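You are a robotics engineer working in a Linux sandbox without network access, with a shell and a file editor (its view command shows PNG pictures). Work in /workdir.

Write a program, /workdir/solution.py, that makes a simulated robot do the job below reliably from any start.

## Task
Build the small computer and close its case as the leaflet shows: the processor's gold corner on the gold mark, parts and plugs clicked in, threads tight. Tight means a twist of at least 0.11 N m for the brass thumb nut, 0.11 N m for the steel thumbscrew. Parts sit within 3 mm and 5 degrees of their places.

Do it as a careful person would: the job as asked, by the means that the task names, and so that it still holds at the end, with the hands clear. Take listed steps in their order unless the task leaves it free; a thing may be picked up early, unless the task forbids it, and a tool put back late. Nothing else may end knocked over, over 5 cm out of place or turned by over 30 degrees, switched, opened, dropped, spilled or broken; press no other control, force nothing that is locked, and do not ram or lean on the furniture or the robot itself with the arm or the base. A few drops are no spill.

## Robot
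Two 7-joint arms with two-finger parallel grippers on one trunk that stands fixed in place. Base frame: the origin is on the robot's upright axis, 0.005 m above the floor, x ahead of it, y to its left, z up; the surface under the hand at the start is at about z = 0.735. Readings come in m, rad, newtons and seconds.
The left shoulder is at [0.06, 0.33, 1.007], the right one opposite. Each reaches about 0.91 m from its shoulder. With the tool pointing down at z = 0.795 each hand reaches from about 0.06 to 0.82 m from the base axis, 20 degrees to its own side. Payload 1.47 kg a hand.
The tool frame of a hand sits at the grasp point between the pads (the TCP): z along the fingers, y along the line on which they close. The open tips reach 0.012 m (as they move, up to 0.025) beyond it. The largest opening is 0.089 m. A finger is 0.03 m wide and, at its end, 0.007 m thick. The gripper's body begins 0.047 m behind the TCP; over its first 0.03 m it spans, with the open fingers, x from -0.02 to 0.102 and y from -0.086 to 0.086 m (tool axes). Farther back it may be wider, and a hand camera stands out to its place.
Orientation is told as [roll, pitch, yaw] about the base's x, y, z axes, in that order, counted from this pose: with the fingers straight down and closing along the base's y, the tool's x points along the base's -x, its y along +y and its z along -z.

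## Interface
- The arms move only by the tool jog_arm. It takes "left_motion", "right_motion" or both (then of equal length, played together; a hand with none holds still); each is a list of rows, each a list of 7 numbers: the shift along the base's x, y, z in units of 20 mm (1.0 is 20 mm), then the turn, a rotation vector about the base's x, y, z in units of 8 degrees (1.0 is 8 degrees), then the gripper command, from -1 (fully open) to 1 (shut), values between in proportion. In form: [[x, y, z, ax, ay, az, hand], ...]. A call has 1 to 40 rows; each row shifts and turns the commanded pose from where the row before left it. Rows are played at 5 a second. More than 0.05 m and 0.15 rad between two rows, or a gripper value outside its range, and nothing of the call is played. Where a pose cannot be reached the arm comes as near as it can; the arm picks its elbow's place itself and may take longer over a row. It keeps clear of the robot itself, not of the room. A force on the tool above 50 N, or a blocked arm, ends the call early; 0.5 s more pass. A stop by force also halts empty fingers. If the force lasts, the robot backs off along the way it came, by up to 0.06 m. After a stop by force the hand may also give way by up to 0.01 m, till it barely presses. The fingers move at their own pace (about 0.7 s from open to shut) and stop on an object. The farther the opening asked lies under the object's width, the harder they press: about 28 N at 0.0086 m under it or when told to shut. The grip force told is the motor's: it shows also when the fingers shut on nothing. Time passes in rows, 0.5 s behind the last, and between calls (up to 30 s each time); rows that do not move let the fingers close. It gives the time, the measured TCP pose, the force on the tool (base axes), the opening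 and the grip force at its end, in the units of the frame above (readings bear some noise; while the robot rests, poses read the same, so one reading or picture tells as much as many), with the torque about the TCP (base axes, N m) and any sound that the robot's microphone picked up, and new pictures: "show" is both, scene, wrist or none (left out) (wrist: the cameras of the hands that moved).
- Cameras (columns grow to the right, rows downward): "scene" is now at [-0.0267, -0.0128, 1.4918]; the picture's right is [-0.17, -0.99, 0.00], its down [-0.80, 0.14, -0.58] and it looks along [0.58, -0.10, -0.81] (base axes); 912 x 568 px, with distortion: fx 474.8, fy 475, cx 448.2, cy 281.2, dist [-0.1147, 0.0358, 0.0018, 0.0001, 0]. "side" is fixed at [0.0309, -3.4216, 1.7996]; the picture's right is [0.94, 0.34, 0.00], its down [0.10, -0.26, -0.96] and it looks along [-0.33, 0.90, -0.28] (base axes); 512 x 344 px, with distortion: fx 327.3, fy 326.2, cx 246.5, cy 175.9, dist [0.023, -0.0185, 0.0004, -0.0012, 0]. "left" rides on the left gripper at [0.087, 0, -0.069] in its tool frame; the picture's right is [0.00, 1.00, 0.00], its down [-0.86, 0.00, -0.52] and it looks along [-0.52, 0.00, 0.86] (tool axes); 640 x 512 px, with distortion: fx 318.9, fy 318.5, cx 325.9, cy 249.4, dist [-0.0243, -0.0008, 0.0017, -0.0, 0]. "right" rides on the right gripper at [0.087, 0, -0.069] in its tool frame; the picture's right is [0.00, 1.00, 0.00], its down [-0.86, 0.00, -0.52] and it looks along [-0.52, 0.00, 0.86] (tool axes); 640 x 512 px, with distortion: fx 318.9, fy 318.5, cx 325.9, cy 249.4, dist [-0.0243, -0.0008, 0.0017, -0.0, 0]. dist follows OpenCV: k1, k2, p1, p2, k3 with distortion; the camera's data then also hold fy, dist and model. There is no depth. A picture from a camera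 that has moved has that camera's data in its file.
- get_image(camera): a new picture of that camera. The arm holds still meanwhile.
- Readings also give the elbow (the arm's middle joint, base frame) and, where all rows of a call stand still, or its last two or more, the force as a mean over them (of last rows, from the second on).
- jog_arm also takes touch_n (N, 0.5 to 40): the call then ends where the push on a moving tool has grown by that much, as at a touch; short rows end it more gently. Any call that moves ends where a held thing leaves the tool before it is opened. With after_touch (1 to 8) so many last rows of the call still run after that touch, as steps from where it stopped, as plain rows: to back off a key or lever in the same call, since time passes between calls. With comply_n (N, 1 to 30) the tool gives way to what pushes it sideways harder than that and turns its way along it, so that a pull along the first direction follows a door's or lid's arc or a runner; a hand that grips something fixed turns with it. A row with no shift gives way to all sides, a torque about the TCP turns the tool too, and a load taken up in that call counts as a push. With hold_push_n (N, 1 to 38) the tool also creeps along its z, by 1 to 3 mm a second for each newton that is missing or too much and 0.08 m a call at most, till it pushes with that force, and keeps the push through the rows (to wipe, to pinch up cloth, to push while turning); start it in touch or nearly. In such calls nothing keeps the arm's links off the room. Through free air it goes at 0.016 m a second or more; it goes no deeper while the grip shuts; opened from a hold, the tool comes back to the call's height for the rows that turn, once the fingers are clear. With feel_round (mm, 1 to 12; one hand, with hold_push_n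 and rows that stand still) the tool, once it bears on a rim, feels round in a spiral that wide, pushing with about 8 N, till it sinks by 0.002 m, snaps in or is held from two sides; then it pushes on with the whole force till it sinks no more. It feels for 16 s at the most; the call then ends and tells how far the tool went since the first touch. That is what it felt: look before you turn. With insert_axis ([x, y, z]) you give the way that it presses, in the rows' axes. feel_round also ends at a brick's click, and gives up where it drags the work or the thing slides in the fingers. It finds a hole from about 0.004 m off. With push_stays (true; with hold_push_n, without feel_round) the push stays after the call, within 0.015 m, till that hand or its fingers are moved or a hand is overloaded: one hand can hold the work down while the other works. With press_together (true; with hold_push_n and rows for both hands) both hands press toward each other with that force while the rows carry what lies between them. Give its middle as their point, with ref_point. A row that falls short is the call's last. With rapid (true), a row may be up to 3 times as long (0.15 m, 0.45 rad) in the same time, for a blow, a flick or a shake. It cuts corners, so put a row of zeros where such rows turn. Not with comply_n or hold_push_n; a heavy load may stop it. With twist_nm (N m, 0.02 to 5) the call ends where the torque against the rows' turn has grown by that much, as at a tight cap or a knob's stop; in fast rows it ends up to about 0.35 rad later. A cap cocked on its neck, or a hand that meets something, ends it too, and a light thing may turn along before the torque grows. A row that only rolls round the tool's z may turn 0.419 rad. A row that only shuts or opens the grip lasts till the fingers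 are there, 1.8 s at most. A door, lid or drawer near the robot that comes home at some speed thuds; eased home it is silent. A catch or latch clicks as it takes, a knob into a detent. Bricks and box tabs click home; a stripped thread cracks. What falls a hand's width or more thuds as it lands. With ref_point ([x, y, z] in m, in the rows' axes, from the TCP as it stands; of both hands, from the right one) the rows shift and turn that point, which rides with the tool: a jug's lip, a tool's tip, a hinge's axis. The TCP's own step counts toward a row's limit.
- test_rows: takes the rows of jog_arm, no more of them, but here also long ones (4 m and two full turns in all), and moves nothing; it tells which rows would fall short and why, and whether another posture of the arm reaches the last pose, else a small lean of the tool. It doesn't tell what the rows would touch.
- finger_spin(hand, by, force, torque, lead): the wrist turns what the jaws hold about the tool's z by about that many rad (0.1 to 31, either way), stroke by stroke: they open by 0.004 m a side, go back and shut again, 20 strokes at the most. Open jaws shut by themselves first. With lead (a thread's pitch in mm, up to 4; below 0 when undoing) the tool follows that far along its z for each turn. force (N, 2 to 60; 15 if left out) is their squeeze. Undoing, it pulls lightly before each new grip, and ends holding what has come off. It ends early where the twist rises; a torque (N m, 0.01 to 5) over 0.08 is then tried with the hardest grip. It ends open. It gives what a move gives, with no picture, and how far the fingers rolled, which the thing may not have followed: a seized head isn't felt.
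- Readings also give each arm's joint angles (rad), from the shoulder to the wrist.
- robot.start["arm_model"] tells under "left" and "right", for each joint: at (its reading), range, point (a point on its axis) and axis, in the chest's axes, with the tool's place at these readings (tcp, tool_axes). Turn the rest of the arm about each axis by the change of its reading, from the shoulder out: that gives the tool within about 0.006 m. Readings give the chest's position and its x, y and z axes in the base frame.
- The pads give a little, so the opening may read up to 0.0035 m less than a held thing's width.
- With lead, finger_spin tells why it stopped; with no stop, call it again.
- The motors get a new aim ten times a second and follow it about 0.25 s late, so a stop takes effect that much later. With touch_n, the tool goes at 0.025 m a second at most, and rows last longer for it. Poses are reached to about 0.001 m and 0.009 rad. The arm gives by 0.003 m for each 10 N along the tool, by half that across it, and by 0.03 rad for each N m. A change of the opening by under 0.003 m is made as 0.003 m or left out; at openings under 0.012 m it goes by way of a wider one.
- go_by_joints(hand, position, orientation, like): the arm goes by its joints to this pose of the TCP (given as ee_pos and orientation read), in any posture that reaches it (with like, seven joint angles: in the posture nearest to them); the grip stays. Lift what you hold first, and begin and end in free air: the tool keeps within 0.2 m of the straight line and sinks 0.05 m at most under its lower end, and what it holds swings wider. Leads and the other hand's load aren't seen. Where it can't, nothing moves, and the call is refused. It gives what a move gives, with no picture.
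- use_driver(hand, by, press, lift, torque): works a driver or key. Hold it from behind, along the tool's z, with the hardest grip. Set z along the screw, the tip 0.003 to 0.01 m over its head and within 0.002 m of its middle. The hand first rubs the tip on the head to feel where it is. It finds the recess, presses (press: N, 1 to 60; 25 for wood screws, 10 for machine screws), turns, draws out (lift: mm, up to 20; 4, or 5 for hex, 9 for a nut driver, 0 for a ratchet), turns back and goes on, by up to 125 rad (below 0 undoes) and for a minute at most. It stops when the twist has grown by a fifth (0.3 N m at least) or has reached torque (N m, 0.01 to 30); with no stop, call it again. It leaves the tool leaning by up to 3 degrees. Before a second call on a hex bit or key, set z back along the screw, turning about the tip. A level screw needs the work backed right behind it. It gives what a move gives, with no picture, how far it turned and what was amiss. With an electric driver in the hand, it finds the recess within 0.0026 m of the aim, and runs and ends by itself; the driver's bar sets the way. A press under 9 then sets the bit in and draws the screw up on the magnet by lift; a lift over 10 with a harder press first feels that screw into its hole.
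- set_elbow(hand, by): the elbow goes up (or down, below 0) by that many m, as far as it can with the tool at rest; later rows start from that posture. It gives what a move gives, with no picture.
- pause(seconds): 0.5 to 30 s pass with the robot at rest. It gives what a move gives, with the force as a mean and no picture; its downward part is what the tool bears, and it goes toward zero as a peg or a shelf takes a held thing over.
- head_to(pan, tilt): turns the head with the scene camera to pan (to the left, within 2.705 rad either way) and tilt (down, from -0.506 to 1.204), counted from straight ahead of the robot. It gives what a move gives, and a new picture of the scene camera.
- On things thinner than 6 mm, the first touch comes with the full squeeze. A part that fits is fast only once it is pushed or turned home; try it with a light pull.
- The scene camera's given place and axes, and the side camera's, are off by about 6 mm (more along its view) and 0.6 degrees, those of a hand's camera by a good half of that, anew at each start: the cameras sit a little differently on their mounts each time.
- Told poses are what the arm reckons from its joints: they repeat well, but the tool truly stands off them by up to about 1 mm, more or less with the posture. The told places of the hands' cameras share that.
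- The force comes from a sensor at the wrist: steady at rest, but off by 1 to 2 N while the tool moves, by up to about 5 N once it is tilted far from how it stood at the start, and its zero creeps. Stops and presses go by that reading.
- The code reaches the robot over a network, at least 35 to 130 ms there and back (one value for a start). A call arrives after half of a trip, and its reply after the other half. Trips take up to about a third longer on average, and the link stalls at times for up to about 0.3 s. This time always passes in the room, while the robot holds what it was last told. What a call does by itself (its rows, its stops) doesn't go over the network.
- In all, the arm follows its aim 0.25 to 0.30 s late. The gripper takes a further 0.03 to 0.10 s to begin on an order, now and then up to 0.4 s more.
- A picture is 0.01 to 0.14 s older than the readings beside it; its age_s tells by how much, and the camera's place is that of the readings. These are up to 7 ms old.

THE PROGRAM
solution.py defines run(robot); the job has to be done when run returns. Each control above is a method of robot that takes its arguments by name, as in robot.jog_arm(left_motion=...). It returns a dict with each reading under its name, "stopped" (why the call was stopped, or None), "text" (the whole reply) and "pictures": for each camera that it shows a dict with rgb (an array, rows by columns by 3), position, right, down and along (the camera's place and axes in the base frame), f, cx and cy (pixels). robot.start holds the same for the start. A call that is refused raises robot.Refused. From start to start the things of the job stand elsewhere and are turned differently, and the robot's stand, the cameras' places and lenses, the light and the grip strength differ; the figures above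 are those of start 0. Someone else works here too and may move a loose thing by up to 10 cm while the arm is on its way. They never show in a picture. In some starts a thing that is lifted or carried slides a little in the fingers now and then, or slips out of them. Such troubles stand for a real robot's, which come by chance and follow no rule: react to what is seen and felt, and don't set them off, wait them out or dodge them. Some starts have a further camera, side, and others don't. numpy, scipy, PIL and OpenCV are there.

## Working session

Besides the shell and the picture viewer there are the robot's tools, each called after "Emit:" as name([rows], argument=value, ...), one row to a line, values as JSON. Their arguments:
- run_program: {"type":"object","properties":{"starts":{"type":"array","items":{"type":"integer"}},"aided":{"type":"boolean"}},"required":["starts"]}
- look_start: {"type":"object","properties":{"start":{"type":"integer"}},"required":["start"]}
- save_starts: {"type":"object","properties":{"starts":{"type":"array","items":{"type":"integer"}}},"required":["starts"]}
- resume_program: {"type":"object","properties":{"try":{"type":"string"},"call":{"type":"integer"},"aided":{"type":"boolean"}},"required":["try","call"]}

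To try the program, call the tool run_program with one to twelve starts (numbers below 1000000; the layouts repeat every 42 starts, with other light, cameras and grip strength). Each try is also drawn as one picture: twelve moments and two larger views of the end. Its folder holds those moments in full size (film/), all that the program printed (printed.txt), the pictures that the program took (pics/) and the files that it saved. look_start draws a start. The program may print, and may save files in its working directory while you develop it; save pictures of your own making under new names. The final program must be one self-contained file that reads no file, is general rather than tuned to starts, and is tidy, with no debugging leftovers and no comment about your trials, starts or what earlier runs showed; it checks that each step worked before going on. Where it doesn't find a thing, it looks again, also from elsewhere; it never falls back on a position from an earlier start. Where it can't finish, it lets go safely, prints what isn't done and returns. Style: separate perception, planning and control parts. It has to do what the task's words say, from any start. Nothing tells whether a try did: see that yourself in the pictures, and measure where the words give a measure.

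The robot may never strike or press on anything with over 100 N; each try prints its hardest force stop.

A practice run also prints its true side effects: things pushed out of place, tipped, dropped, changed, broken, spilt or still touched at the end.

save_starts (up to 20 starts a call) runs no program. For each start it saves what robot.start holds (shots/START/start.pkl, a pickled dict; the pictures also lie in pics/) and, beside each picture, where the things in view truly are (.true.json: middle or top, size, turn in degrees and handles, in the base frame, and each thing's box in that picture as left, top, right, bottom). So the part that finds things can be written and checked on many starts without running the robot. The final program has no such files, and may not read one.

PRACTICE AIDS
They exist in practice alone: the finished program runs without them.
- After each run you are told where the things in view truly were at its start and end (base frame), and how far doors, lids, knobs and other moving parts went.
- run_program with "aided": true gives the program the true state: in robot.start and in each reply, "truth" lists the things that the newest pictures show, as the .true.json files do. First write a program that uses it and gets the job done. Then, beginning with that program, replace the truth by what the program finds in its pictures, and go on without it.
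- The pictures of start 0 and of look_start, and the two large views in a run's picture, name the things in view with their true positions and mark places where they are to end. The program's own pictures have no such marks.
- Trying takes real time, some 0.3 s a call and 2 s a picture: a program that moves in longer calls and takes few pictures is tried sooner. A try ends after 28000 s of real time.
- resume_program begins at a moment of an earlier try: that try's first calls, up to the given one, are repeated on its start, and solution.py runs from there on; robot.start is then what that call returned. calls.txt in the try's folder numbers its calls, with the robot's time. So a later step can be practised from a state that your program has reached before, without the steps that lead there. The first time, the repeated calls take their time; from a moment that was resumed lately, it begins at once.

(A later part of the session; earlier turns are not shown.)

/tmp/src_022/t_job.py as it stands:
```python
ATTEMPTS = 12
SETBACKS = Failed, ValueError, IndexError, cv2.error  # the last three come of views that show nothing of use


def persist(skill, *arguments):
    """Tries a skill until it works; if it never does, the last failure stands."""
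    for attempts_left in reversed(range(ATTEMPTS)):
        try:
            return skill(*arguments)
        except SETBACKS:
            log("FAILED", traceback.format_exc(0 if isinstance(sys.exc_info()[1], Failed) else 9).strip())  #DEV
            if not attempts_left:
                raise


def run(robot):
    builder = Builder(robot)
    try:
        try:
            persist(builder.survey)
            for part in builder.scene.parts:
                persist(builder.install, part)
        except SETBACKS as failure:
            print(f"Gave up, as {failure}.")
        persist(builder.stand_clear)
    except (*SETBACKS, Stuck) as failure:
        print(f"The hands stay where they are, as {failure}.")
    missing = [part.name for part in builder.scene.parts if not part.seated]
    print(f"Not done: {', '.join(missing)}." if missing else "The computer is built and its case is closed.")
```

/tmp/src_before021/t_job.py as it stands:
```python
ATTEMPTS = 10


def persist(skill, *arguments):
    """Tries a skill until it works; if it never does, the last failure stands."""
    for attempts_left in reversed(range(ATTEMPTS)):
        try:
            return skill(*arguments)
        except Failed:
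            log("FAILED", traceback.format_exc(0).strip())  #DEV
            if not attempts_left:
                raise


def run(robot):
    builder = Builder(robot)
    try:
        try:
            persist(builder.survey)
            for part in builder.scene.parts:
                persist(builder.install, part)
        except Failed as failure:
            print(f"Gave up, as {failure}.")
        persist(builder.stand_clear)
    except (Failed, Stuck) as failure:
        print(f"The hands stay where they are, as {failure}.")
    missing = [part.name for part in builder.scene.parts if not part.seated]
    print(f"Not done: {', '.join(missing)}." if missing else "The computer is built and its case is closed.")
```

```bash
cd /workdir && cat src/s_skills.py
```

```text
ATTEMPTS = 16
LEEWAY = 1.8 * MM  # how well the height of a held part is known
TIGHT = 0.16       # N m
LEAD_PULL = 8      # N, the most that a plug may pull on its lead
LEAST_STROKES, MOST_STROKES, STROKE_ANGLES = 6, 60, np.linspace(0, STROKE, 15)
CASE_GRIP, CASE_DRAW = pinch((-112, -25, 19), -Z, X, 2)[0], 0.037
BOARD_TOUCH = pinch((-78, 35, BOARD_TOP), -Z, Y, 0)[0]
CELL_ROLLS = [20 * DEG] * 22  # the round cell clicks in only one way up
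WIDE_STATIONS = (-0.15, -0.5), (0.15, -0.17), (0.15, 0.17), (-0.15, 0.5)  # camera places, as shares of its height
CLOSE_STATIONS = (-0.1, -0.2), (-0.1, 0.2), (0.2, 0)


@dataclass
class Overview:
    """A hand's views of the bench from when a part still lay at a pose."""
    part: Part = None
    T: np.ndarray = None
    hand: Hand = None
    views: list = ()
    lifted: bool = False


class Builder:
    """The skills of the two hands. Each one checks its result and raises Failed if that is amiss."""

    def __init__(self, robot):
        readings = dict(robot.start)
        self.hands = [Hand(robot, side, readings) for side in ("left", "right")]
        self.scene = Scene(parts_in_order())
        self.planner = Planner(self.scene, self.hands)
        self.search_distances = itertools.cycle((0.38, 0.3, 0.5))
        self.overview, self.case_drawn = Overview(), False

    def look(self, hand):
        return hand.look(self.planner.partner(hand))

    def look_at_case(self, *hands):
        """A view by each hand, with the arms' errors taken out by the look of the case."""
        for hand in hands:
            hand.correct(inverse(hand.error))
        views = [self.look(hand) for hand in hands]
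        for hand, view, change in zip(hands, views, self.scene.anchor(views)):
            hand.correct(change)
            view.correct(change)
        return views

    def rise(self, hand):
        """Lifts a hand until it is clear of everything."""
        clear = self.planner.way_up(hand)
        if gap(clear, hand.aim)[0] > 0:
            hand.glide(clear, rest=0)

    def go(self, hand, *poses):
        """Brings a hand to the first pose from above, in a posture that suits the later ones too."""
        self.rise(hand)
        if not self.planner.partner(hand).part:
            self.park(self.planner.partner(hand))
        route = self.planner.route(hand, poses)
        if not route:
            self.park(hand)
            route = self.planner.route(hand, poses)
        if not route:
            self.planner.failures.append((hand, poses[:2][-1]))
            raise Failed(f"the {hand.side} arm has no free way")
        hand.swing(*route)
        if gap(hand.aim, poses[0])[0] > 0.003:
            hand.glide(poses[0], **({"touch_n": 8} if hand.part else {}))

    def carry(self, hand, goal, then):
        """Takes the held part to a goal, from where the tool will go on through other poses."""
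        self.park(self.planner.partner(hand))
        way = self.planner.carrying(hand.part, hand.part.T, goal)
        if not way:
            return self.go(hand, goal @ hand.grip.T, *then)
        hand.glide(*(T @ hand.grip.T for T in way), pace=0.08, **({} if hand.part.meeting is None else {"touch_n": LEAD_PULL}))

    def is_parked(self, hand):
        return gap(hand.T, self.planner.parking(hand))[0] < 0.03

    def park(self, hand):
        if not self.is_parked(hand):
            self.rise(hand)
            hand.swing(*self.planner.route(hand, [self.planner.parking(hand)]) or ())

    def prepare_to_view(self, hand):
        self.park(self.planner.partner(hand))
        self.rise(hand)
        hand.set_opening(0)

    def view_from(self, hand, target, sights):
        """A view from the first of some sights that the hand gets to, in a list that is empty if it gets to none."""
        self.rise(hand)
        route = self.planner.route_to_see(hand, target, sights)
        hand.swing(*route)
        return [self.look(hand)] if route else []

    def view_from_above(self, hand, target, distance):
        sights = [(bearing(180, tilt), distance + further, [bearing(side)])
                  for further in (0, 0.06) for tilt in (0, 15, 30) for side in (0, -50, 50)]
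        return self.view_from(hand, target, sights)

    def view_bench(self, hand, distance=0.45):
        """Views of the hand's half of the bench."""
        self.prepare_to_view(hand)
        inner, outer = (0.1, 0.4) if hand.side == "left" else (-0.16, -0.42)
        return [view for x, y in ((-0.17, outer), (0.14, outer), (0.19, inner), (-0.17, inner))
                for view in self.view_from_above(hand, apply(self.scene.case.T, (x, y, 0)), distance)]

    def view_case(self, hand):
        """Views of the case from all sides."""
        yaw, side, views = yaw_of(self.scene.case.T) / DEG, 1 if hand.side == "left" else -1, []
        for azimuth, tilt, toward in ((180, 30, 60), (90, 30, 0), (0, 15, 0), (-90, 15, -90), (150, 30, -135)):
            sights = [(bearing(yaw + side * azimuth, tilt * share), distance, [bearing(yaw + side * toward * share)])
                      for share in (1, 0.6) for distance in (0.27, 0.31, 0.35, 0.39)]
            views += self.view_from(hand, apply(self.scene.case.T, (0, 0.02, 0.02)), sights)
        return views

    def view_under_hood(self, hand):
        """Views into the open side of the hood, while that stands on the bench."""
        T = self.scene.hood.T
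        sights = [(bearing(yaw_of(T) / DEG, tilt), distance, [-Z, T[:3, 1], -T[:3, 1]]) for tilt in (55, 40) for distance in (0.32, 0.42)]
        return [view for y in (-0.09, 0.09) if not self.scene.hood.seated for view in self.view_from(hand, apply(T, (0.05, y, 0)), sights)]

    def view_touching(self, hand):
        """A view of the case while the finger tips touch its board: it ties the camera to the fingers."""
        T = self.scene.case.T @ BOARD_TOUCH.T
        self.go(hand, backward(T, 0.012), T)
        touched = hand.touch(-Z * 0.02, 2.5, 0.006)
        view = self.look(hand)
        view.touch = apply(hand.T, Z * tip_reach(0)) if touched else None
        return view

    def survey(self):
        """Finds the case, calibrates both cameras on it and finds everything else."""
        left, scene = self.hands[0], self.scene
        self.park(self.hands[1])
        left.set_opening(0)
        if not any(scene.find_case(self.view_from_above(left, np.array((x, y, BENCH_HEIGHT)), 0.45))
                   for x, y in ((0.52, 0.05), (0.6, -0.05), (0.42, 0), (0.55, 0.15))):
            raise Failed("the case was not found")
        views = [view for hand in self.hands for view in self.view_bench(hand) + self.view_case(hand)]
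        if not scene.calibrate(views, (7, 7, 8), (0.3, 0.3, 2)):
            raise Failed("the cameras could not be calibrated")
        if not scene.find_fixtures(views):
            views += [view for hand in self.hands for view in self.view_bench(hand, 0.55)]
            if not scene.find_fixtures(views):
                raise Failed("the hood or a holder was not found")
        scene.calibrate(views + [self.view_touching(hand) for hand in self.hands[::-1]], 1.5, 0.2)
        for part in sorted(scene.parts, key=lambda part: -np.prod(part.bounds.half)):
            if part.T is None:
                scene.find(part, views)
            elif part.shape is PROCESSOR:
                scene.orient(part, views)

    def view_round(self, point, height, stations=CLOSE_STATIONS, hand=None):
        """Views from stations above and round a place on the bench, by the nearer hand unless one is named."""
        hand = hand or self.hands[int(point[1] < 0)]
        self.prepare_to_view(hand)
        return [view for place in point[:2] + height * np.array(stations)
                for view in self.view_from_above(hand, np.r_[place, self.scene.level], height)]

    def take_overview(self, hand, part):
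        """Looks at the bench before a part is first lifted, so that the part can be traced if it falls."""
        last = self.overview
        if part is self.scene.hood:
            self.overview = Overview()
        elif last.part is not part or not last.lifted and np.any(np.greater(gap(last.T, part.T), (0.006, 0.2))):
            views = self.view_round((part.centre + self.scene.case.centre) / 2, 0.45, WIDE_STATIONS, hand)
            self.overview = Overview(part, part.T, hand, views)

    def find_in(self, part, views, trace=None):
        """Finds a part in some views, after a closer look if they leave a doubt; tells whether it was found."""
        merit = self.scene.find(part, views, trace)
        if LEAST_MERIT < merit < SURE_MERIT:
            merit = self.scene.find(part, views + self.view_round(part.centre, 0.24 + part.size), trace)
        return merit > LEAST_MERIT

    def track_down(self, part):
        """Looks for a part where the bench has changed since the overview; tells whether it was found."""
        hand, pairs = self.overview.hand, []
        self.prepare_to_view(hand)
        for earlier in self.overview.views:
            route = self.planner.reach(hand).route(hand.joints, earlier.joints, hand.trail)
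            if route:
                hand.swing(*route)
                pairs.append((self.look(hand), earlier))
        trace = Trace(part, self.overview.T, pairs, self.scene.bench.placed, self.scene.scenery(part))
        views = [view for view, _ in pairs] + [view for spot in trace.spots for view in self.view_round(spot, 0.28 + part.size)]
        note_trace(self, part, pairs, views)  #DEV
        return self.find_in(part, views, trace)

    def search(self, part, views=()):
        """Looks for a part that is not where it was thought to be: by its trace, round that place, then all over the bench."""
        part.home, part.origin = part.home or part.origin, None
        scene, views = self.scene, list(views)
        if self.overview.part is part and self.overview.lifted and self.track_down(part):
            return
        if part.T is not None:
            views += self.view_round(part.centre, 0.33 + part.size)
            if part is scene.hood and not part.home and scene.find_near(part, [flat_pose(*part.T[:2, 3], scene.level, yaw_of(part.T))], 90, views):
                part.astray = False
                return
            if scene.find(part, views) > SURE_MERIT:
                return
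        distance = next(self.search_distances)
        views += [view for hand in self.hands for view in self.view_bench(hand, distance) + self.view_under_hood(hand)]
        part.astray = not self.find_in(part, views)
        if part.astray:
            part.misses.clear()
            raise Failed(f"the {part.name} was not found")

    def confirm_neighbours(self, part):
        """Looks whether the loose parts beside a part lie where they were seen; those that do not are forgotten."""
        near = [other for other in self.scene.loose_parts() if other is not part and other.placed.distance(part.centre) < part.size + 0.03]
        views = near and self.view_round(part.centre, 0.28 + part.size)
        for other in near:
            if self.scene.follow_resting(other, views) < 0.35 or other.placed.clearance(part.placed) < -0.004:
                other.T = None
        return all(other.T is not None for other in near)

    def back_off(self, hand, part, reason):
        """Gives up a grasp, and notes that it failed."""
        self.planner.failures.append((hand, hand.aim))
        part.misses.append(part.T)
        part.astray = True
        hand.jog([backward(hand.aim, APPROACH)], touch_n=7)
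        raise Failed(reason)

    def grasp(self, stance, part):
        """Goes in along the fingers, shuts them and checks that they hold the part. If not, it may lie a little deeper."""
        hand, excess = stance.hand, 0.0036 if part.shape is PROCESSOR else 0.002  # its board stands out round its lid
        hand.glide(stance.tool(part.T, 0.035), rest=0)
        for deeper in (0, 0.002):
            T = stance.tool(part.T, -deeper)
            if hand.touch((T - hand.aim)[:3, 3], 6, 0.02) and gap(hand.T, T)[0] > 0.003 + deeper:
                self.back_off(hand, part, "the fingers met something")
            hand.set_opening(0)
            if max(-0.004, MM - stance.grip.width) < hand.width - stance.grip.width < excess:
                break
            if hand.width < MM:
                hand.jog([backward(hand.aim, 0.003)])
            hand.set_opening(stance.opening)
        else:
            self.back_off(hand, part, "the fingers missed it")
        centred = twist_between(T, hand.T) * (1, 0, 1, 0, 1, 0)
        hand.part, hand.grip, hand.fumbles = part, Grip(twisted(stance.grip.T, centred), stance.grip.width), 0
        part.origin, part.home = part.home, None

    def lift(self, hand, height):
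        """Lifts the held part with a light pull. If it does not come, it is on its thread already or else it is let go."""
        part, low = hand.part, hand.aim
        part.engaged = False
        if hand.jog([shift(z=height) @ low], touch_n=14)["stopped"]:
            hand.jog([low], pace=0.03)
            part.engaged = part.pitch and self.scene.is_in_place(part, 0.008, 0.4)
            if not part.engaged:
                hand.let_go(min(hand.width + 0.008, WIDEST))
                self.back_off(hand, part, f"the {part.name} is caught")

    def pick(self, part, plan):
        """Picks a part up after a close look, in the stance that `plan` gives; tells that stance."""
        views = []
        for least_support, leeway in ((0.44, 0.004), (0.4, 0.004), (0, 0.006), (0, 0.012)):
            if part.T is None or part.astray:
                self.search(part, views)
            stance, planned = plan(), part.T
            if stance is None:
                part.astray = True
                part.misses.append(part.T)
                if not part.home and part is not self.scene.hood and self.confirm_neighbours(part):
                    self.drag(part)
                self.planner.graze = min(self.planner.graze + 0.5 * MM, 2 * MM)
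                raise Failed(f"the fingers have no room to take the {part.name}")
            hand, T = stance.hand, stance.tool(part.T)
            log("  pick", hand.side, [*part.grips, *part.spare_grips, stance.grip].index(stance.grip), "cost %.2f width %.1f open %.1f" % (stance.cost, stance.grip.width * 1e3, stance.opening * 1e3), pp(T))  #DEV
            self.take_overview(hand, part)
            self.rise(hand)
            hand.set_opening(stance.opening)
            self.go(hand, backward(T, APPROACH), T, *stance.later)
            views = [self.look(hand)]
            part.astray = self.scene.follow_resting(part, views) <= least_support * (not part.home)
            if not part.astray:
                self.scene.orient(part, views)
            if not part.astray and np.all(np.less(gap(planned, part.T), (leeway, 0.15))):
                self.grasp(stance, part)
                self.overview.lifted, self.planner.graze = True, 0.0
                self.lift(hand, 0.01 if stance.later else 0.03)
< truncated lines 288-372 >
...      any_grip = dict.fromkeys(planner.costs_to_seat(screw), 0)
            self.set_aside(self.pick(screw, lambda: planner.picking(screw, any_grip)).hand)

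    def make_room(self, part):
        """Clears the way to a part. Before the hood goes on, that is tried for the screws."""
        if part is not self.scene.hood:
            self.locate(self.scene.hood)
            self.locate(part)
            self.move_hood_from(part)
        elif part.attempts < 0.7 * ATTEMPTS:
            for screw in self.scene.parts[-2:]:
                self.locate(screw)
                self.move_from_case(screw)

    def see_held(self, hand, views):
        """Finds how the part sits in the fingers, if the views show that; the cell mirrors its surroundings and cannot be told there."""
        if hand.part.shape is not CELL:
            self.scene.follow_held(hand.part, views, hand.T @ shift(z=0.015))
        self.scene.orient(hand.part, views)
        hand.grip = Grip(inverse(hand.part.T) @ hand.T, hand.grip.width)

    def hand_over(self, giver, costs):
        """Passes the held part to the other hand, or sets it aside if that cannot take it."""
        part, taker = giver.part, self.planner.partner(giver)
        self.see_held(giver, [self.look(giver)])
        takings = sorted(self.planner.takings(part, giver, giver.grip, costs), key=lambda taking: taking.cost)[:6]
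        meetings = [(*self.planner.meeting(giver, taking), taking) for taking in takings]
        meeting, cost, taking = min(meetings, key=lambda option: option[1] + option[2].cost, default=(None, np.inf, None))
        if not np.isfinite(cost):
            self.set_aside(giver)
            return self.planner.failures.append((giver, giver.aim))
        log("  hand over", (*part.grips, *part.spare_grips).index(taking.grip), "cost %.2f + %.2f" % (taking.cost, cost), pp(meeting @ giver.grip.T), pp(taking.tool(meeting)))  #DEV
        self.carry(giver, meeting, [meeting @ giver.grip.backed(APPROACH)])
        self.rise(taker)
        taker.set_opening(taking.opening)
        later = self.planner.carrying(part, part.T, self.scene.case.T @ part.seat)
        self.go(taker, taking.tool(part.T, 0.035) @ shift(z=-0.075), *map(taking.tool, [part.T, *later]))
        taker.glide(taking.tool(part.T, 0.035))
        self.see_held(giver, [self.look(giver)])
        if part.shape is not CELL:
            view = self.look(taker)
            self.scene.follow(part, [view], (1.2, 1.2, 0.5), 0.7, facing(unit(part.centre - view.eye), Z, part.centre), (3, 3, 2, 1, 1, 1))
        if gap(meeting, part.T)[1] > 20 * DEG:
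            raise Failed(f"the {part.name} is held otherwise than it seemed")
        if part.shape is PROCESSOR:  # with nothing firm behind it, the finger tips would ride over its low edge
            taking.grip = Grip(taking.grip.backed(-0.002), taking.grip.width)
        self.grasp(taking, part)
        giver.let_go(min(giver.grip.width + GIVING_SLACK, WIDEST))
        giver.jog([backward(giver.aim, 2 * APPROACH)])
        if part.shape is PROCESSOR:
            self.see_held(taker, [self.look(taker)])

    def line_up(self, hand, place):
        """Brings the held part close over its place in the case, as both cameras see it."""
        part, watcher = hand.part, self.planner.partner(hand)
        self.rise(watcher)
        watcher.set_opening(0)
        watcher.swing(*self.planner.route_to_watch(hand))
        log("  watch", "NOWATCH" * int(self.is_parked(watcher)))  #DEV
        for _ in range(3):
            self.see_held(hand, self.look_at_case(hand, watcher))
            error = twist_between(self.scene.case.T @ place, part.T)
            log("  over seat", tw(self.scene.case.T @ place, part.T))  #DEV
            if gap(self.scene.case.T @ place, part.T)[1] > 15 * DEG:
                raise Failed(f"the {part.name} is held otherwise than it seemed")
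            if np.hypot(*error[:2]) < 0.003 and np.linalg.norm(error[3:5]) < 3 * DEG:
                break
            hand.glide(shift(z=part.depth + HOVER) @ self.scene.case.T @ place @ hand.grip.T, touch_n=9)
        hand.glide(shift(z=part.depth + 0.002) @ self.scene.case.T @ place @ hand.grip.T, pace=0.02, rest=2)

    def lower(self, hand, seat, zero):
        """Lowers the held part until it rests in its seat. Where it sticks it is wiggled ever wider; past the rim it is also pushed."""
        part, home = hand.part, seat @ hand.grip.T
        rim, floor = home[2, 3] + part.depth - LEEWAY, home[2, 3] + part.rest + part.drop + LEEWAY
        lowest, free = np.inf, True
        for radius in np.array((0, 0.6, 1.2, 1.8, 2.6)) * MM:
            if radius:
                hand.wiggle(shift(z=(hand.T - home)[2, 3]) @ home, radius)
                free, lowest = hand.T[2, 3] < lowest - 0.8 * MM, min(lowest, hand.T[2, 3])
                log("  wiggled %.1f" % (radius * 1e3), tw(seat, part.T), hand._reading("moment"))  #DEV
                hand.ease()
            if free and lowest > floor:
                hand.touch(Z * ((home - hand.T)[2, 3] - 0.003), 3, 0.006 + part.depth / 20)
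                lowest = min(lowest, hand.T[2, 3])
                log("  down?", tw(seat, part.T))  #DEV
            if part.clicks and lowest < rim + MM * bool(radius):
                lowest = min(lowest, self.press(hand, zero, home[2, 3] - 0.002, 22))
            if hand.clicked or lowest < floor and (radius > MM or lowest < rim and part.meeting is None and part.shape is not SCREW):
                return
        hand.glide(shift(z=part.depth + HOVER) @ home, pace=0.03)
        raise Failed(f"the {part.name} did not go into its seat")

    def press(self, hand, zero, floor, most):
        """Presses down, harder step by step, until there is a click or the tool has sunk to a height; tells how low it got."""
        force = 7
        while force <= most and not hand.clicked and hand.T[2, 3] > floor:
            before = hand.T[2, 3]
            hand.bear_down(force, zero)
            log("    pressed", force, hand.force - zero, hand._reading("moment"), "sank %.1f" % ((before - hand.T[2, 3]) * 1e3), "over floor %.1f" % ((hand.T[2, 3] - floor) * 1e3), hand.clicked)  #DEV
            force += 5 * (hand.T[2, 3] > before - 1.2 * MM)
        lowest = hand.T[2, 3]
        hand.ease()
        return lowest

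    def roll(self, hand, seat, angle):
        """Turns the cell by an angle in its holder."""
        middle = seat @ shift(*hand.part.middle)
        upright = min((seat @ grip.T for grip in hand.part.grips[2:]), key=lambda T: gap(T, hand.T)[1])
        back, forth = (middle @ turn(X * side * angle / 2) @ inverse(middle) @ upright for side in (-1, 1))
        hand.set_opening(0.012)
        hand.glide(back, rest=0)
        if not hand.clicked:
            hand.set_opening(0)
            hand.glide(shift(z=0.004) @ back, shift(z=0.004) @ forth)

    def click_in(self, hand, seat, zero):
        """Presses the held part home and tells whether it clicked. If not, it must rest squarely and be fit for a press on its top."""
        part = hand.part
        for angle in itertools.takewhile(lambda _: not hand.clicked, [0] + CELL_ROLLS * (part.shape is CELL)):
            if angle:
                self.roll(hand, seat, angle)
            self.press(hand, zero, hand.T[2, 3] - 0.006, part.most)
        if not hand.clicked:
            part.T = resting = shift(z=part.rest) @ seat
            self.see_held(hand, [self.look(each) for each in self.hands])
            if not part.presses or np.any(np.greater(gap(resting, part.T), (0.0025, 3.5 * DEG))):
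                hand.touch(Z * part.depth, 5, 0.01)
                hand.ease()
                if not hand.clicked:
                    raise Failed(f"the {part.name} did not click in")
        return hand.clicked

    def withdraw(self, hand, part):
        """Lifts the opened fingers off a part. A plug's lead may hang on them, so they first slide out from under it."""
        if part.meeting is None:
            return hand.glide(shift(z=0.04) @ hand.aim, pace=0.05)
        low = hand.aim
        for x, y in ((-20, 0), (-35, 0), (-35, -6), (10, 0), (-45, 0)):
            hand.jog([shift(*self.scene.case.T[:3, :3] @ (x, y, 3) * MM) @ low], touch_n=7)
            if not hand.touch(Z * 0.06, 4, 0.025):
                return
            hand.jog([shift(z=low[2, 3] - hand.aim[2, 3]) @ hand.aim], touch_n=7)
        raise Stuck("the lead is caught on the fingers")

    def press_home(self, part):
        """Clicks in a part that rests in its seat, with the finger tips on its top; tells whether it clicked."""
        stance = self.planner.pressing(part)
        if stance is None:
            return False
        hand, T = stance.hand, stance.tool(self.scene.case.T @ part.seat)
        self.rise(hand)
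        hand.set_opening(stance.grip.width)
        self.go(hand, shift(z=0.012) @ T, T)
        zero, hand.clicked = hand.force, False
        hand.touch(-Z * 0.015, 3, 0.01)
        log("  top at", tw(T, hand.T))  #DEV
        if (hand.T - T)[2, 3] < part.rest + 2 * LEEWAY:
            self.press(hand, zero, hand.T[2, 3] - 0.007, part.most)
        hand.glide(shift(z=0.03) @ hand.aim, pace=0.05)
        return hand.clicked

    def start_thread(self, hand):
        """Turns the held part onto its thread, and tries with a light pull whether that holds it."""
        hand.jog([hand.loaded(hand.part.T @ turn(-Z * angle) @ hand.grip.T, 3 * Z) for angle in STROKE_ANGLES])
        hand.ease()
        low = hand.aim
        if not hand.touch(Z * 0.008, 4, 0.01):
            raise Failed(f"the {hand.part.name} did not take its thread")
        hand.jog([low], pace=0.03)

    def screw_down(self, hand, seat):
        """Starts the thread, then turns stroke by stroke with a new grip on its axis; tells whether it ran down and ended tight."""
        part = hand.part
        self.park(self.planner.partner(hand))
        self.start_thread(hand)
        log("  started", tw(seat, part.T))  #DEV
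        axes = [facing(seat[:3, 2], side * hand.T[:3, 0], seat[:3, 3]) for side in (1, -1)]
        axis, grip = min(itertools.product(axes, part.grips), key=lambda pair: gap(pair[0] @ pair[1].T, hand.T)[1] + 0.01 * pair[1].cost)
        arc, stops = [axis @ turn(Z * angle) @ grip.T for angle in STROKE_ANGLES], []
        log("  centre by", tw(hand.T, arc[0]))  #DEV
        while len(stops) < MOST_STROKES and stops[-2:] != [True, True]:
            hand.set_opening(grip.width + 0.008)
            hand.glide(*(T for T in arc if gap(T, arc[-1])[1] < gap(hand.T, arc[-1])[1]), rest=0)
            hand.set_opening(0)
            m0 = hand._reading("moment")  #DEV
            stops.append(hand.jog(arc[-2::-1], rest=0, twist_nm=TIGHT)["short"])
            log("  stroke", len(stops), stops[-1], "turned %.2f" % gap(hand.T, arc[-1])[1], "F", hand.force, "M", m0, hand._reading("moment") - m0)  #DEV
        hand.let_go(grip.width + 0.008)
        return LEAST_STROKES * (not part.engaged) < len(stops) < MOST_STROKES

    def check_seat(self, part, place):
        """Whether a part that was let go is seen to lie in its place."""
        views = self.look_at_case(*(hand for hand in self.hands if not self.is_parked(hand)))
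        part.T = self.scene.case.T @ place
        support = self.scene.follow(part, views, 1, 1)
        if part.shape is PROCESSOR:
            self.scene.orient(part, views)
        log("  RESULT", part.name, tw(self.scene.case.T @ place, part.T))  #DEV
        return support > 0.4 and self.scene.is_in_place(part)

    def put_in(self, stance):
        """Sets the held part into its seat, fastens it there and checks that."""
        hand, part, case = stance.hand, stance.hand.part, self.scene.case
        place = part.seat @ stance.twin
        log("  seat", "cost %.2f open %.1f" % (stance.cost, stance.opening * 1e3), pp(case.T @ place @ hand.grip.T))  #DEV
        if not part.engaged:
            self.carry(hand, case.T @ shift(-part.standoff, 0, part.depth + HOVER) @ place, [stance.tool(case.T @ part.seat), *stance.later])
            self.line_up(hand, place)
        seat, zero, hand.clicked, part.origin = case.T @ place, hand.force, False, ("case", shift(z=part.rest / 2) @ place)
        if not part.engaged:
            self.lower(hand, seat, zero)
        log("  FELT", part.name, tw(seat, part.T))  #DEV
        part.seated = self.screw_down(hand, seat) if part.pitch else part.clicks and self.click_in(hand, seat, zero)
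        hand.let_go(min(stance.opening, hand.grip.width + 0.012))
        self.withdraw(hand, part)
        in_place = self.check_seat(part, place)
        if not part.rest:
            part.seated = in_place
        elif part.clicks and not hand.clicked:
            part.seated = False
            part.seated = self.press_home(part)
        if not part.seated:
            part.astray = True
            self.scene.orient(part, [], doubted=self.scene.is_in_place(part, 0.005))
            raise Failed(f"the {part.name} is not fast in its seat")
        self.park(self.planner.partner(hand))

    def take_stock(self, part):
        """Makes sure of what the hands hold after a failure, and of where a part is."""
        for hand in self.hands:
            if hand.part:
                hand.fumbles += 1
                hand.set_opening(0)
                self.lift(hand, 0.01)
            if hand.part and (hand.part is not part or hand.fumbles > (2 if self.planner.is_free(part) else ATTEMPTS)):
                self.set_aside(hand)
        if any(hand.part for hand in self.hands):
            part.astray = False
        elif not part.seated and (part.T is None or part.astray):
            self.search(part)
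            part.seated = not part.rest and self.scene.is_in_place(part)

    def bring_in(self, part):
        """Takes a part to its seat, from where it lies or from the hand that has it."""
        if not any(hand.part for hand in self.hands):
            self.make_room(part)
        costs = self.planner.costs_to_seat(part)
        for _ in range(5):
            hand = next((hand for hand in self.hands if hand.part), None) or self.pick(part, lambda: self.planner.picking(part, costs)).hand
            stance = self.planner.seating(part, hand, hand.grip)
            if stance:
                return self.put_in(stance)
            self.hand_over(hand, costs)
        raise Failed(f"no grip was found that can seat the {part.name}")

    def install(self, part):
        part.attempts += 1
        self.take_stock(part)
        if not part.seated:
            self.bring_in(part)
        part.home, part.astray = ("case", self.scene.nearest_place(part)), False
        self.scene.move(self.scene.case, self.scene.case.T)
        self.planner.failures.clear()

    def stand_clear(self):
        """Lays down whatever is still held and takes both hands away."""
        for hand in self.hands:
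            if hand.part:
                self.set_aside(hand)
        for hand in self.hands:
            self.park(hand)
```

```bash
cd /workdir && cat src/t_job.py
```

```text
SETBACKS = Failed, ValueError, IndexError, cv2.error  # the last three come of views that show nothing of use


def persist(skill, *arguments):
    """Tries a skill until it works; if it never does, the last failure stands."""
    for attempts_left in reversed(range(ATTEMPTS)):
        try:
            return skill(*arguments)
        except SETBACKS:
            log("FAILED", traceback.format_exc(0 if isinstance(sys.exc_info()[1], Failed) else 9).strip())  #DEV
            if not attempts_left:
                raise


def run(robot):
    builder = Builder(robot)
    try:
        try:
            persist(builder.survey)
            for part in builder.scene.parts:
                persist(builder.install, part)
        except SETBACKS as failure:
            print(f"Gave up, as {failure}.")
        persist(builder.stand_clear)
    except (*SETBACKS, Stuck) as failure:
        print(f"The hands stay where they are, as {failure}.")
    missing = [part.name for part in builder.scene.parts if not part.seated]
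    print(f"Not done: {', '.join(missing)}." if missing else "The computer is built and its case is closed.")
```

```bash
cd /workdir && sed -n 283,378p src/s_skills.py
```

```text
                self.scene.orient(part, views)
            if not part.astray and np.all(np.less(gap(planned, part.T), (leeway, 0.15))):
                self.grasp(stance, part)
                self.overview.lifted, self.planner.graze = True, 0.0
                self.lift(hand, 0.01 if stance.later else 0.03)
                return stance
        raise Failed(f"it could not be told where the {part.name} lies")

    def lay_down(self, hand):
        """Lowers the held part until it touches, and lets it go."""
        hand.touch(-Z * 0.25, 2.5, 0.008)
        hand.let_go(min(hand.grip.width + 0.014, WIDEST))
        hand.jog([backward(hand.aim, APPROACH)], touch_n=7)

    def set_aside(self, hand):
        """Lays the held part down in a free place on the bench, a plug in its berth, or else where it is."""
        part, planner, case = hand.part, self.planner, self.scene.case.T
        if planner.is_free(part):
            self.rise(hand)
            T = planner.free_place(hand)
            if T is not None:
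                self.go(hand, shift(z=0.015) @ T @ hand.grip.T, T @ hand.grip.T)
        elif part.meeting is not None:
            way = planner.carrying(part, part.T, case @ part.meeting) if gap(part.T, case @ part.berth)[0] > 0.03 else []
            way += [shift(z=0.008) @ case @ part.berth] * planner.can_lay(hand, case @ part.berth)
            hand.jog([T @ hand.grip.T for T in way], touch_n=LEAD_PULL)
        log("  set aside", pp(hand.T))  #DEV
        self.lay_down(hand)
        part.astray, part.origin = True, None

    def drag(self, part):
        """Drags a loose part toward the open, with the finger tips pressed lightly on its top."""
        stance = self.planner.dragging(part)
        if stance:
            hand, T = stance.hand, stance.tool(part.T)
            step = (stance.later[0] - T)[:3, 3]
            log("  nudge", hand.side, pp(T), step * 1e3)  #DEV
            self.rise(hand)
            hand.set_opening(0)
            self.go(hand, backward(T, 0.02), T, *stance.later)
            zero = hand.force
            if hand.touch(T[:3, 2] * 0.026, 2.5, 0.01):
                hand.bear_down(4, zero)
                hand.touch(step, 12, 0.02)
                part.T = shift(*step) @ part.T
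            hand.jog([backward(hand.aim, APPROACH)], touch_n=7)

    def draw_case(self):
        """Slides the case a little toward the robot, by its front wall."""
        hand, case = self.hands[1], self.scene.case
        T, self.case_drawn, self.overview = case.T @ CASE_GRIP.T, True, Overview()
        log("  draw case")  #DEV
        self.rise(hand)
        hand.set_opening(0.014)
        self.go(hand, backward(T, 0.035), T)
        self.look_at_case(hand)
        if not hand.touch((T - hand.aim)[:3, 3], 6, 0.02):
            hand.set_opening(0)
            hand.jog([case.T @ shift(x=-CASE_DRAW) @ CASE_GRIP.T], pace=0.02)
            hand.ease()
            self.scene.move(case, case.T @ shift(x=(hand.T - T)[:3, 3] @ case.T[:3, 0]))
            hand.set_opening(0.014)
        hand.glide(backward(hand.aim, APPROACH))
        self.scene.follow(case, self.view_case(hand), (2, 2, 0), (0, 0, 0.7))

    def locate(self, part):
        """Makes sure of where a part lies, and draws the case off it if it is caught behind that."""
        hood = self.scene.hood
        if part.T is None or part.astray:
            self.search(part)
        if self.scene.is_behind_case(part) and not (self.case_drawn or hood.seated):
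            if self.planner.picking_cost(part, hood.T) > DESPERATE_COST:
                self.draw_case()

    def move_hood_from(self, part):
        """Moves the hood if it stands over a part or too close to it."""
        planner, hood = self.planner, self.scene.hood
        if not hood.seated and HOOD_BULK.at(hood.T).distance(part.centre) < 0.12:
            cost = planner.picking_cost(part, hood.T)
            if cost > (DESPERATE_COST if part.home else CRAMPED_COST - 1) and cost > planner.picking_cost(part, shift(y=-1) @ hood.T) + 1:
                stance = self.pick(hood, lambda: planner.hood_removal(part))
                stance.hand.glide(*stance.later, pace=0.08)
                self.lay_down(stance.hand)

    def move_from_case(self, screw):
        """Sets a screw aside if it would be hard to get at beside the closed case."""
        planner, hood = self.planner, self.scene.hood
        now, later = (planner.picking_cost(screw, T) for T in (hood.T, self.scene.case.T @ hood.seat))
        if later > SET_ASIDE_COST + 1 and now <= later + 1 or later > max(CRAMPED_COST, now + 1):
            any_grip = dict.fromkeys(planner.costs_to_seat(screw), 0)
            self.set_aside(self.pick(screw, lambda: planner.picking(screw, any_grip)).hand)

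    def make_room(self, part):
        """Clears the way to a part. Before the hood goes on, that is tried for the screws."""
        if part is not self.scene.hood:
            self.locate(self.scene.hood)
```

```bash
cd /workdir && cat src/r_hand.py && cat src/c2_parts.py
```

```text
# ======================================================================================
# Control: the hands, and the skills built from their moves
# ======================================================================================

TOOL_DOWN = pose(np.diag([-1.0, 1.0, -1.0]))


def orientation_of(T):
    """A tool pose's roll, pitch and yaw as the robot counts them. Where they are not unique, any of them will do."""
    with warnings.catch_warnings():
        warnings.simplefilter("ignore")
        return Rotation.from_matrix((T @ TOOL_DOWN)[:3, :3]).as_euler("xyz")


class Failed(Exception):
    """A step did not work out."""


class Refusal(Failed):
    """The robot would not make a move."""


class Stuck(Exception):
    """A hand cannot get free, so the arms must not move any more."""


class Hand:
    """One arm with its gripper and camera. Both hands share the robot's latest readings."""

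    def __init__(self, robot, side, readings):
        self.robot, self.side, self.readings = robot, side, readings
        chest = pose(Rotation.from_matrix(np.array(readings["chest axes"]).T).as_matrix(), readings["chest position"])
        self.kinematics = Kinematics(robot.start["arm_model"][side], chest)
        self.mount, self.error = np.eye(4), np.eye(4)
        self.aim, self.opening = self.T, self.width
        self.part, self.grip, self.fumbles = None, None, 0
        self.clicked, self.trail = False, collections.deque(maxlen=8)

    def _reading(self, name):
        return np.array(self.readings[f"{self.side}_{name}"], float)

    @property
    def T(self):
        told = pose(Rotation.from_euler("xyz", self._reading("orientation")).as_matrix(), self._reading("ee_pos"))
        return self.error @ told @ TOOL_DOWN

    @property
    def joints(self):
        return self._reading("joint angles")

    @property
    def force(self):
        return self._reading("force")

    @property
    def width(self):
        return float(np.clip(self._reading("width"), 0, WIDEST))

    @property
    def load(self):
        """The box round the held part, in the tool's frame."""
        return self.part.bounds.at(inverse(self.grip.T)) if self.part else None

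    @property
    def placed(self):
        return gripper_shape(self.width + bool(self.part) * MM).at(self.T)

    def correct(self, change):
        """Takes in by how much the tool truly stands off its reading; that holds until the arm swings elsewhere."""
        self.error, self.aim = rigid(change @ self.error), rigid(change @ self.aim)
        if self.part:
            self.part.T = self.T @ inverse(self.grip.T)

    def _call(self, control, aim=None, **arguments):
        """Runs a control. The robot goes on from `aim`, or from where the tool is if the call ended early."""
        try:
            reply = getattr(self.robot, control)(**arguments)
        except self.robot.Refused as refusal:
            log("REFUSED", self.side, control, self.joints, {k: np.array(v) for k, v in arguments.items()}, self.readings["left_joint angles"], self.readings["right_joint angles"])  #DEV
            raise Refusal(f"the robot refused a move: {refusal}") from refusal
        self.readings.update(reply)
        reply["short"] = bool(reply["stopped"]) or any("out of reach" in name for name in reply)
        self.aim = self.T if aim is None or reply["short"] else aim
        if self.part:
            self.part.T = self.T @ inverse(self.grip.T)
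        heard = str(reply.get("heard"))
        self.clicked = heard.rfind("snap") > heard.rfind("pop") or self.clicked and "pop" not in heard
        log_call(self, control, aim, arguments, reply)  #DEV
        if self.part and self.width < 0.5 * MM:
            self.part.astray, self.part = True, None
            raise Failed("it slipped out of the fingers")
        if self.part and self.width < self.grip.width - 6 * MM:
            self.grip, self.fumbles = Grip(self.grip.T, self.width), np.inf
            raise Failed("it has twisted in the fingers")
        return reply

    def jog(self, targets, pace=0.2, rest=1, **options):
        """Moves straight through the poses at a pace in m/s, then rests for some rows."""
        grip, rows, before = float(np.clip(1 - self.opening / (WIDEST / 2), -1, 1)), [], self.aim
        for T in targets:
            step = step_between(before, T)
            count = int(np.ceil(max(np.linalg.norm(step[:3]) / (0.2 * pace), np.linalg.norm(step[3:]) / 0.12, 1e-6)))
            rows += [[*(step / count / np.repeat((0.02, 8 * DEG), 3)).tolist(), grip]] * count
            before = T
        rows += [[0.0] * 6 + [grip]] * rest
        for first in range(0, len(rows), 40):
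            reply = self._call("jog_arm", before, **{f"{self.side}_motion": rows[first:first + 40]}, **options)
            if reply["short"]:
                break
        return reply

    def glide(self, *targets, **options):
        """Moves straight through free air."""
        if self.jog(targets, **options)["short"]:
            raise Failed(f"the {self.side} hand was stopped on its way")

    def swing(self, *route, halvings=4):
        """Goes through postures by the joints. With a load the robot refuses some wide swings; those are made in halves."""
        for joints in route:
            self.correct(inverse(self.error))
            start, T = self.joints, self.kinematics.forward(joints)[0][0]
            try:
                if self._call("go_by_joints", T, hand=self.side, position=T[:3, 3].tolist(),
                              orientation=orientation_of(T).tolist(), like=joints.tolist())["short"]:
                    raise Failed(f"the {self.side} arm was stopped on its way")
                self.trail.append(start)
            except Refusal:
                if not halvings:
                    raise
                self.swing((start + joints) / 2, joints, halvings=halvings - 1)

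    def touch(self, step, force, pace):
        """Goes on by a step, up to a touch; tells whether there was one."""
        return self.jog([shift(*step) @ self.aim], pace, touch_n=force)["short"]

    def loaded(self, T, force):
        """The aim at which the springy arm stands at a pose with that much more force on the tool."""
        return stepped(T, -self.kinematics.give(self.joints) @ force)

    def wiggle(self, T, radius):
        """Circles round a pose, out to a radius and back, while pressing down lightly."""
        ways = [min(1, 3 * share, 3 - 3 * share) * bearing(1080 * share) for share in np.linspace(0, 1, 25)]
        self.jog([self.loaded(shift(*radius * way) @ T, 3.5 * Z - 1.5 * way) for way in ways], rest=2)

    def bear_down(self, force, zero):
        """Presses straight down with about that force."""
        self.jog([self.loaded(self.aim, force * Z + zero - self.force)], pace=0.02, rest=2)

    def ease(self):
        """Takes all force off without moving."""
        self.jog([self.T], pace=0.04, rest=2)

    def set_opening(self, opening):
        if abs(opening - self.opening) > MM:
            self.opening = opening
            self.jog([])

    def let_go(self, opening):
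        self.part = None
        self.set_opening(opening)

    def look(self, partner):
        picture = self.robot.get_image(camera=self.side)["pictures"][self.side]
        view = View(picture, self.mount, Shape.join([self.placed, partner.placed]), self.joints)
        view.told = self.error @ view.told
        save_view(view, self)  #DEV
        return view
@dataclass(eq=False)
class Grip:
    """A pose of the tool in a part's frame, the part's width between the pads, and the side that the tool slants in from."""
    T: np.ndarray
    width: float
    cost: float = 0.0
    slant: tuple = (0, 0, 0)

    def backed(self, distance):
        return shift(*distance * unit(self.slant - self.T[:3, 2])) @ self.T


@dataclass(eq=False)
class Thing:
    name: str
    shape: Shape
    tilts: tuple = ((0, 0),)     # for each face that it can lie on: the degrees by which it is tipped about x, then y
    twins: tuple = (np.eye(4),)  # the turns that leave it looking the same
    T: np.ndarray = None

    def __post_init__(self):
        self.bounds = self.shape.bounds()
        hard = HOOD_BULK if self.shape is HOOD else self.shape[self.shape.hard]
        self.bulk = hard if len(hard) < 5 else self.bounds
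        self.middle, self.size = self.bounds.centre[0], self.bounds.radius[0]
        self.rests = [self.tipped(*tilt) for tilt in self.tilts]
        self.misses = []  # the poses at which the fingers did not get hold of it

    @property
    def placed(self):
        return self.shape.at(self.T)

    @property
    def centre(self):
        return apply(self.T, self.middle)

    def tipped(self, about_x, about_y):
        """The pose in which it touches a level, with its middle over the origin."""
        T = turn(Y * about_y * DEG) @ turn(X * about_x * DEG) @ shift(*-self.middle)
        return shift(z=-self.shape.at(T).corners()[:, 2].min()) @ T

    def slant(self, T, poses):
        """By how much a pose is tipped against the nearest of some others."""
        return np.arccos(min(1, np.max(np.array(poses)[:, 2, :3] @ np.array(self.twins)[:, :3, :3] @ T[2, :3])))

    def leanings(self):
        """A spread of the poses that it can take only by leaning on something."""
        poses = list(self.rests)
        for T in itertools.starmap(self.tipped, itertools.product(range(0, 180, 10), range(0, 360, 10))):
            if self.slant(T, poses) > 26 * DEG:
                poses.append(T)
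        return poses[len(self.rests):]


@dataclass(eq=False)
class Part(Thing):
    seat: np.ndarray = None      # where it belongs, in the case's frame
    depth: float = 0.0           # how far above its seat it meets the rim
    standoff: float = 0.0        # how far in front of its seat it is brought down, to keep off the rear wall
    drop: float = 0.0            # how far above its seat the fingers may have to let it go
    rest: float = 0.0            # how far above its seat it rests until it is clicked in or screwed down
    most: float = 42             # the hardest push that is tried for its click, in newtons
    pitch: float = 0.0           # of its thread, in mm
    grips: tuple = ()            # grips that can seat it
    spare_grips: tuple = ()      # grips that can only lift it
    presses: tuple = ()          # ways of setting the finger tips on its top
    home: tuple = None           # the name of the thing that holds it, and its pose there
    origin: tuple = None         # the home that it was taken from, and may have slipped back into
    berth: np.ndarray = None     # for a plug on its lead: where it can lie, in the case's frame
    meeting: np.ndarray = None   # for a plug: where it changes hands, in the case's frame
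    detour: tuple = None         # for a plug: by how many mm its way bends, to clear the case and keep the lead slack
    astray: bool = False         # whether it has left the place where it was last seen
    evidence: tuple = 0          # how much speaks for each of the ways round that only its markings tell apart
    engaged: bool = False        # whether it was found to be on its thread already
    attempts: int = 0
    seated: bool = False

    @property
    def clicks(self):
        return self.rest > 0 and not self.pitch


def pinch(tips, along, closing, width, cost=0.0, slant=(0, 0, 0)):
    """The two grips, one for each side of the camera, that put the finger tips at a point (mm)."""
    tcp = np.array(tips) * MM - along * tip_reach(width * MM)
    return [Grip(facing(along, side * np.cross(closing, along), tcp), width * MM, cost, slant) for side in (1, -1)]


def top_pinch(tips, closing, width, slant=(0, 0, 0)):
    """Grips from straight above, and leaning ones that let the arm reach further."""
    ways = [(-Z, 0)] + [(unit(side * np.cross(closing, Z) - Z), 0.4) for side in (-0.4, 0.4)]
    return [grip for along, cost in ways for grip in pinch(tips + (8 + 3 * cost) * Z + 8 * along, along, closing, width, cost, slant)]


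def turns(count, axis=Z, height=0):
    return [shift_mm(z=height) @ turn(axis * 2 * np.pi * k / count) @ shift_mm(z=-height) for k in range(count)]


def plug(name, shape, socket, berth, meeting, detour, **ways_to_hold):
    """A plug that lies on the power supply; the places are in mm."""
    berth = shift_mm(*berth) @ turn(X * -90 * DEG)
    return Part(name, shape, ((90, 0), (-90, 0)), seat=shift_mm(*socket, 17.3), depth=9.4 * MM, rest=3.7 * MM,
                home=("case", berth), berth=berth, meeting=shift_mm(*meeting) @ turn(X * -55 * DEG), detour=detour, **ways_to_hold)


FAN_TURNS = [face @ side for face in turns(2) for side in turns(4, X, 30)]
CELL_TURNS = [face @ side for face in turns(2) for side in turns(12, X, 10)]


def parts_in_order():
    """The parts in the order of the leaflet."""
    upright, overturned, on_sides = (0, 0), (180, 0), ((90, 0), (-90, 0))
    processor = Part("processor", PROCESSOR, (upright, overturned), seat=shift_mm(-2.8, 54, 21.7), depth=3.2 * MM, drop=4 * MM,
                     grips=pinch((0, 0, 1.1), -Z, Y, 38) + pinch((0, 0, 1.1), -Z, X, 38) + pinch((11, 0, 6.2), -bearing(180, 20), Y, 38, 3)
                     + [grip for z in (2, 3.5) for azimuth in (45, 135) for grip in pinch((0, 0, z), -Z, bearing(azimuth), 55.5, z)],
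                     home=("tray", shift_mm(z=16)))
    cooler = Part("cooler", COOLER, (upright, overturned, (90, 0)), seat=shift_mm(-3, 53.8, 27), depth=12.2 * MM, twins=turns(2),
                  grips=top_pinch(24 * Z, Y, 58) + pinch((0, 0, 24), -Z, X, 58, 0.3))
    nuts = [Part(f"{name} thumb nut", NUT, ((0, 82.7), overturned), seat=shift_mm(x, y, 29.7), depth=10.9 * MM, rest=5 * MM, pitch=0.7,
                 twins=turns(12), grips=pinch((0, 0, 39.5), -Z, Y, 18) + pinch((6.5, 0, 43), -bearing(180, 15), Y, 18, 1),
                 spare_grips=pinch((3, 0, 18), X, Y, 8) + pinch((2.5, 0, 2), bearing(0, 97.3), Y, 8, 0.3) + pinch((5, 0, 52), X, Y, 18, 0.3))
            for name, (x, y) in zip(("rear", "front"), STUD_PLACES)]
    cell = Part("clock cell", CELL, ((0, 90),), seat=shift_mm(-86, 77, 15.5), depth=8.2 * MM, rest=3.5 * MM, most=27, twins=turns(2),
                grips=pinch((0, 0, 11.5), -Z, X, 3.2) + pinch((0, 0, 15), -Z, X, 3.2, 1),
                spare_grips=pinch((1.6, 0, -2), X, Y, 20, 1), home=("tray", shift_mm(0, -57, 4)))
    sink = Part("heat sink", HEAT_SINK, (upright, overturned, (90, 0), (0, 90)), seat=shift_mm(-60, 130, 17), depth=3.3 * MM, rest=1.5 * MM,
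                twins=turns(2), presses=pinch((0, 0, 19.7), -Z, X, 0),
                grips=[grip for aside in (0, 12) for way in (Y, X) for grip in pinch(8 * Z + aside * np.cross(way, Z), -Z, way, 32, aside / 6)])
    memory = [Part(f"{name} memory module", MEMORY, (*on_sides, overturned), seat=shift_mm(-2.9, y + 0.25, 15.3), depth=18.2 * MM, rest=3.7 * MM,
                   grips=top_pinch(19 * Z, Y, 6.8), presses=pinch((0, 0, 34), -Z, X, 0) + pinch((0, 0, 34), -Z, Y, 0),
                   home=("card holder", shift_mm(0, place, 4.5)), evidence=(30, 0, 0, 0))
              for name, y, place in (("left", 2, 25), ("right", -22, 63))]
    cards = [Part(name, shape, ((90, -8.7), (-90, -0.7), (0, 90)), seat=shift_mm(62, y, 16), depth=8.3 * MM, rest=1.5 * MM,
                  grips=[grip for x, z, lean in ((-2, 48, 0), (0, 49, 14), (2, 50, 25))
                         for grip in pinch((x, 0, z), -bearing(180, lean), Y, 1.6, lean / 10)],
                  spare_grips=pinch((-30, 0, 30), X, Y, 1.6, 0.5), standoff=10 * MM,
                  presses=pinch((-2, 0, 64.3), -Z, X, 0), home=("card holder", shift_mm(0, place, 4.5)))
             for name, shape, y, place in (("sound card", SOUND_CARD, 111, -60), ("network card", NETWORK_CARD, 151, -14))]
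    fan = Part("case fan", FAN, ((0, -90), upright), seat=shift_mm(99.7, 28, 50), depth=24 * MM, rest=1.5 * MM, standoff=8 * MM,
               grips=[grip for x, z, lean in ((-13, 45, 5), (-11, 43, 17), (-9, 42, 30))
                      for grip in pinch((x, 0, z), -bearing(180, lean), Y, 60, lean / 60)],
               spare_grips=[Grip(way @ grip.T, grip.width) for way in FAN_TURNS for grip in pinch((-2, 0, 24), -X, Y, 60)],
               presses=pinch((-4, 0, 60), -Z, Y, 0) + pinch((-3, 0, 61), -bearing(180, 10), X, 0))
    plugs = [plug("data plug", DATA_PLUG, (-60, -50), (6.5, -159, 49.3), (-54, -115, 67), (12, 0, 1),
                  grips=top_pinch((-10, 0, 19), Y, 8.3, -0.7 * X),
                  spare_grips=pinch((0, 2.2, 0), Y, X, 15.7) + pinch((0, -0.8, 2), Y, X, 15.7, 4)),
             plug("power plug", POWER_PLUG, (22.2, -48.6), (57, -159, 50.7), (20, -115, 62), (2, 0, 7),
                  grips=top_pinch((-4, 0, 14.5), Y, 10.6, -0.7 * X)[:2] + top_pinch((-4, 0, 17), Y, 10.6, -0.7 * X)[2:],
                  spare_grips=pinch((31, 3.3, 14.6), Y, Z, 29.3) + pinch((33, 1.8, 14.6), unit(Y + 0.14 * X), Z, 29.3, 2.5))]
    disks = [Part(f"{name} disk", DISK, ((0, 90),), seat=shift_mm(x, y, 11.8), depth=36.2 * MM, rest=1.5 * MM, twins=turns(2),
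                  grips=top_pinch(78 * Z, X, 7), presses=pinch((0, 0, 100), -Z, Y, 0), home=("disk holder", shift_mm(place, 0, 5)))
             for name, (x, y), place in zip(("rear", "middle", "front"), BAY_PLACES, (-40, 0, 40))]
    hood = Part("hood", HOOD, seat=shift_mm(2, 2, 5), depth=118 * MM, grips=top_pinch((-10, 0, 128), X, 17.4))
    screws = [Part(f"{name} thumbscrew", SCREW, ((0, 90), (0, 59), overturned), seat=shift_mm(x, y, 115), depth=8.3 * MM, rest=3.9 * MM,
                   pitch=0.8, twins=turns(12),
                   grips=[grip for x, z, lean, cost in ((0, 13.5, 0, 0), (0, 17.3, 0, 0.2), (0, 18.5, 0, 0.8), (6.5, 18, 26, 1), (6.5, 20.5, 26, 1.5))
                          for grip in pinch((x, 0, z), -bearing(180, lean), Y, 18, cost)],
                   spare_grips=pinch((6, 0, 0.3), X, Y, 18) + pinch((4, 0, 26), X, Y, 18) + pinch((0, 0, 7), Z, Y, 3.5)
                   + pinch((4, 0, -8.7), X, Y, 3.5) + pinch((10, 0, 20), bearing(0, 121), Y, 18))
              for name, (x, y) in zip(("left", "right"), SCREW_PLACES)]
    return [processor, cooler, *nuts, cell, sink, *memory, *cards, fan, *plugs, *disks, hood, *screws]
```

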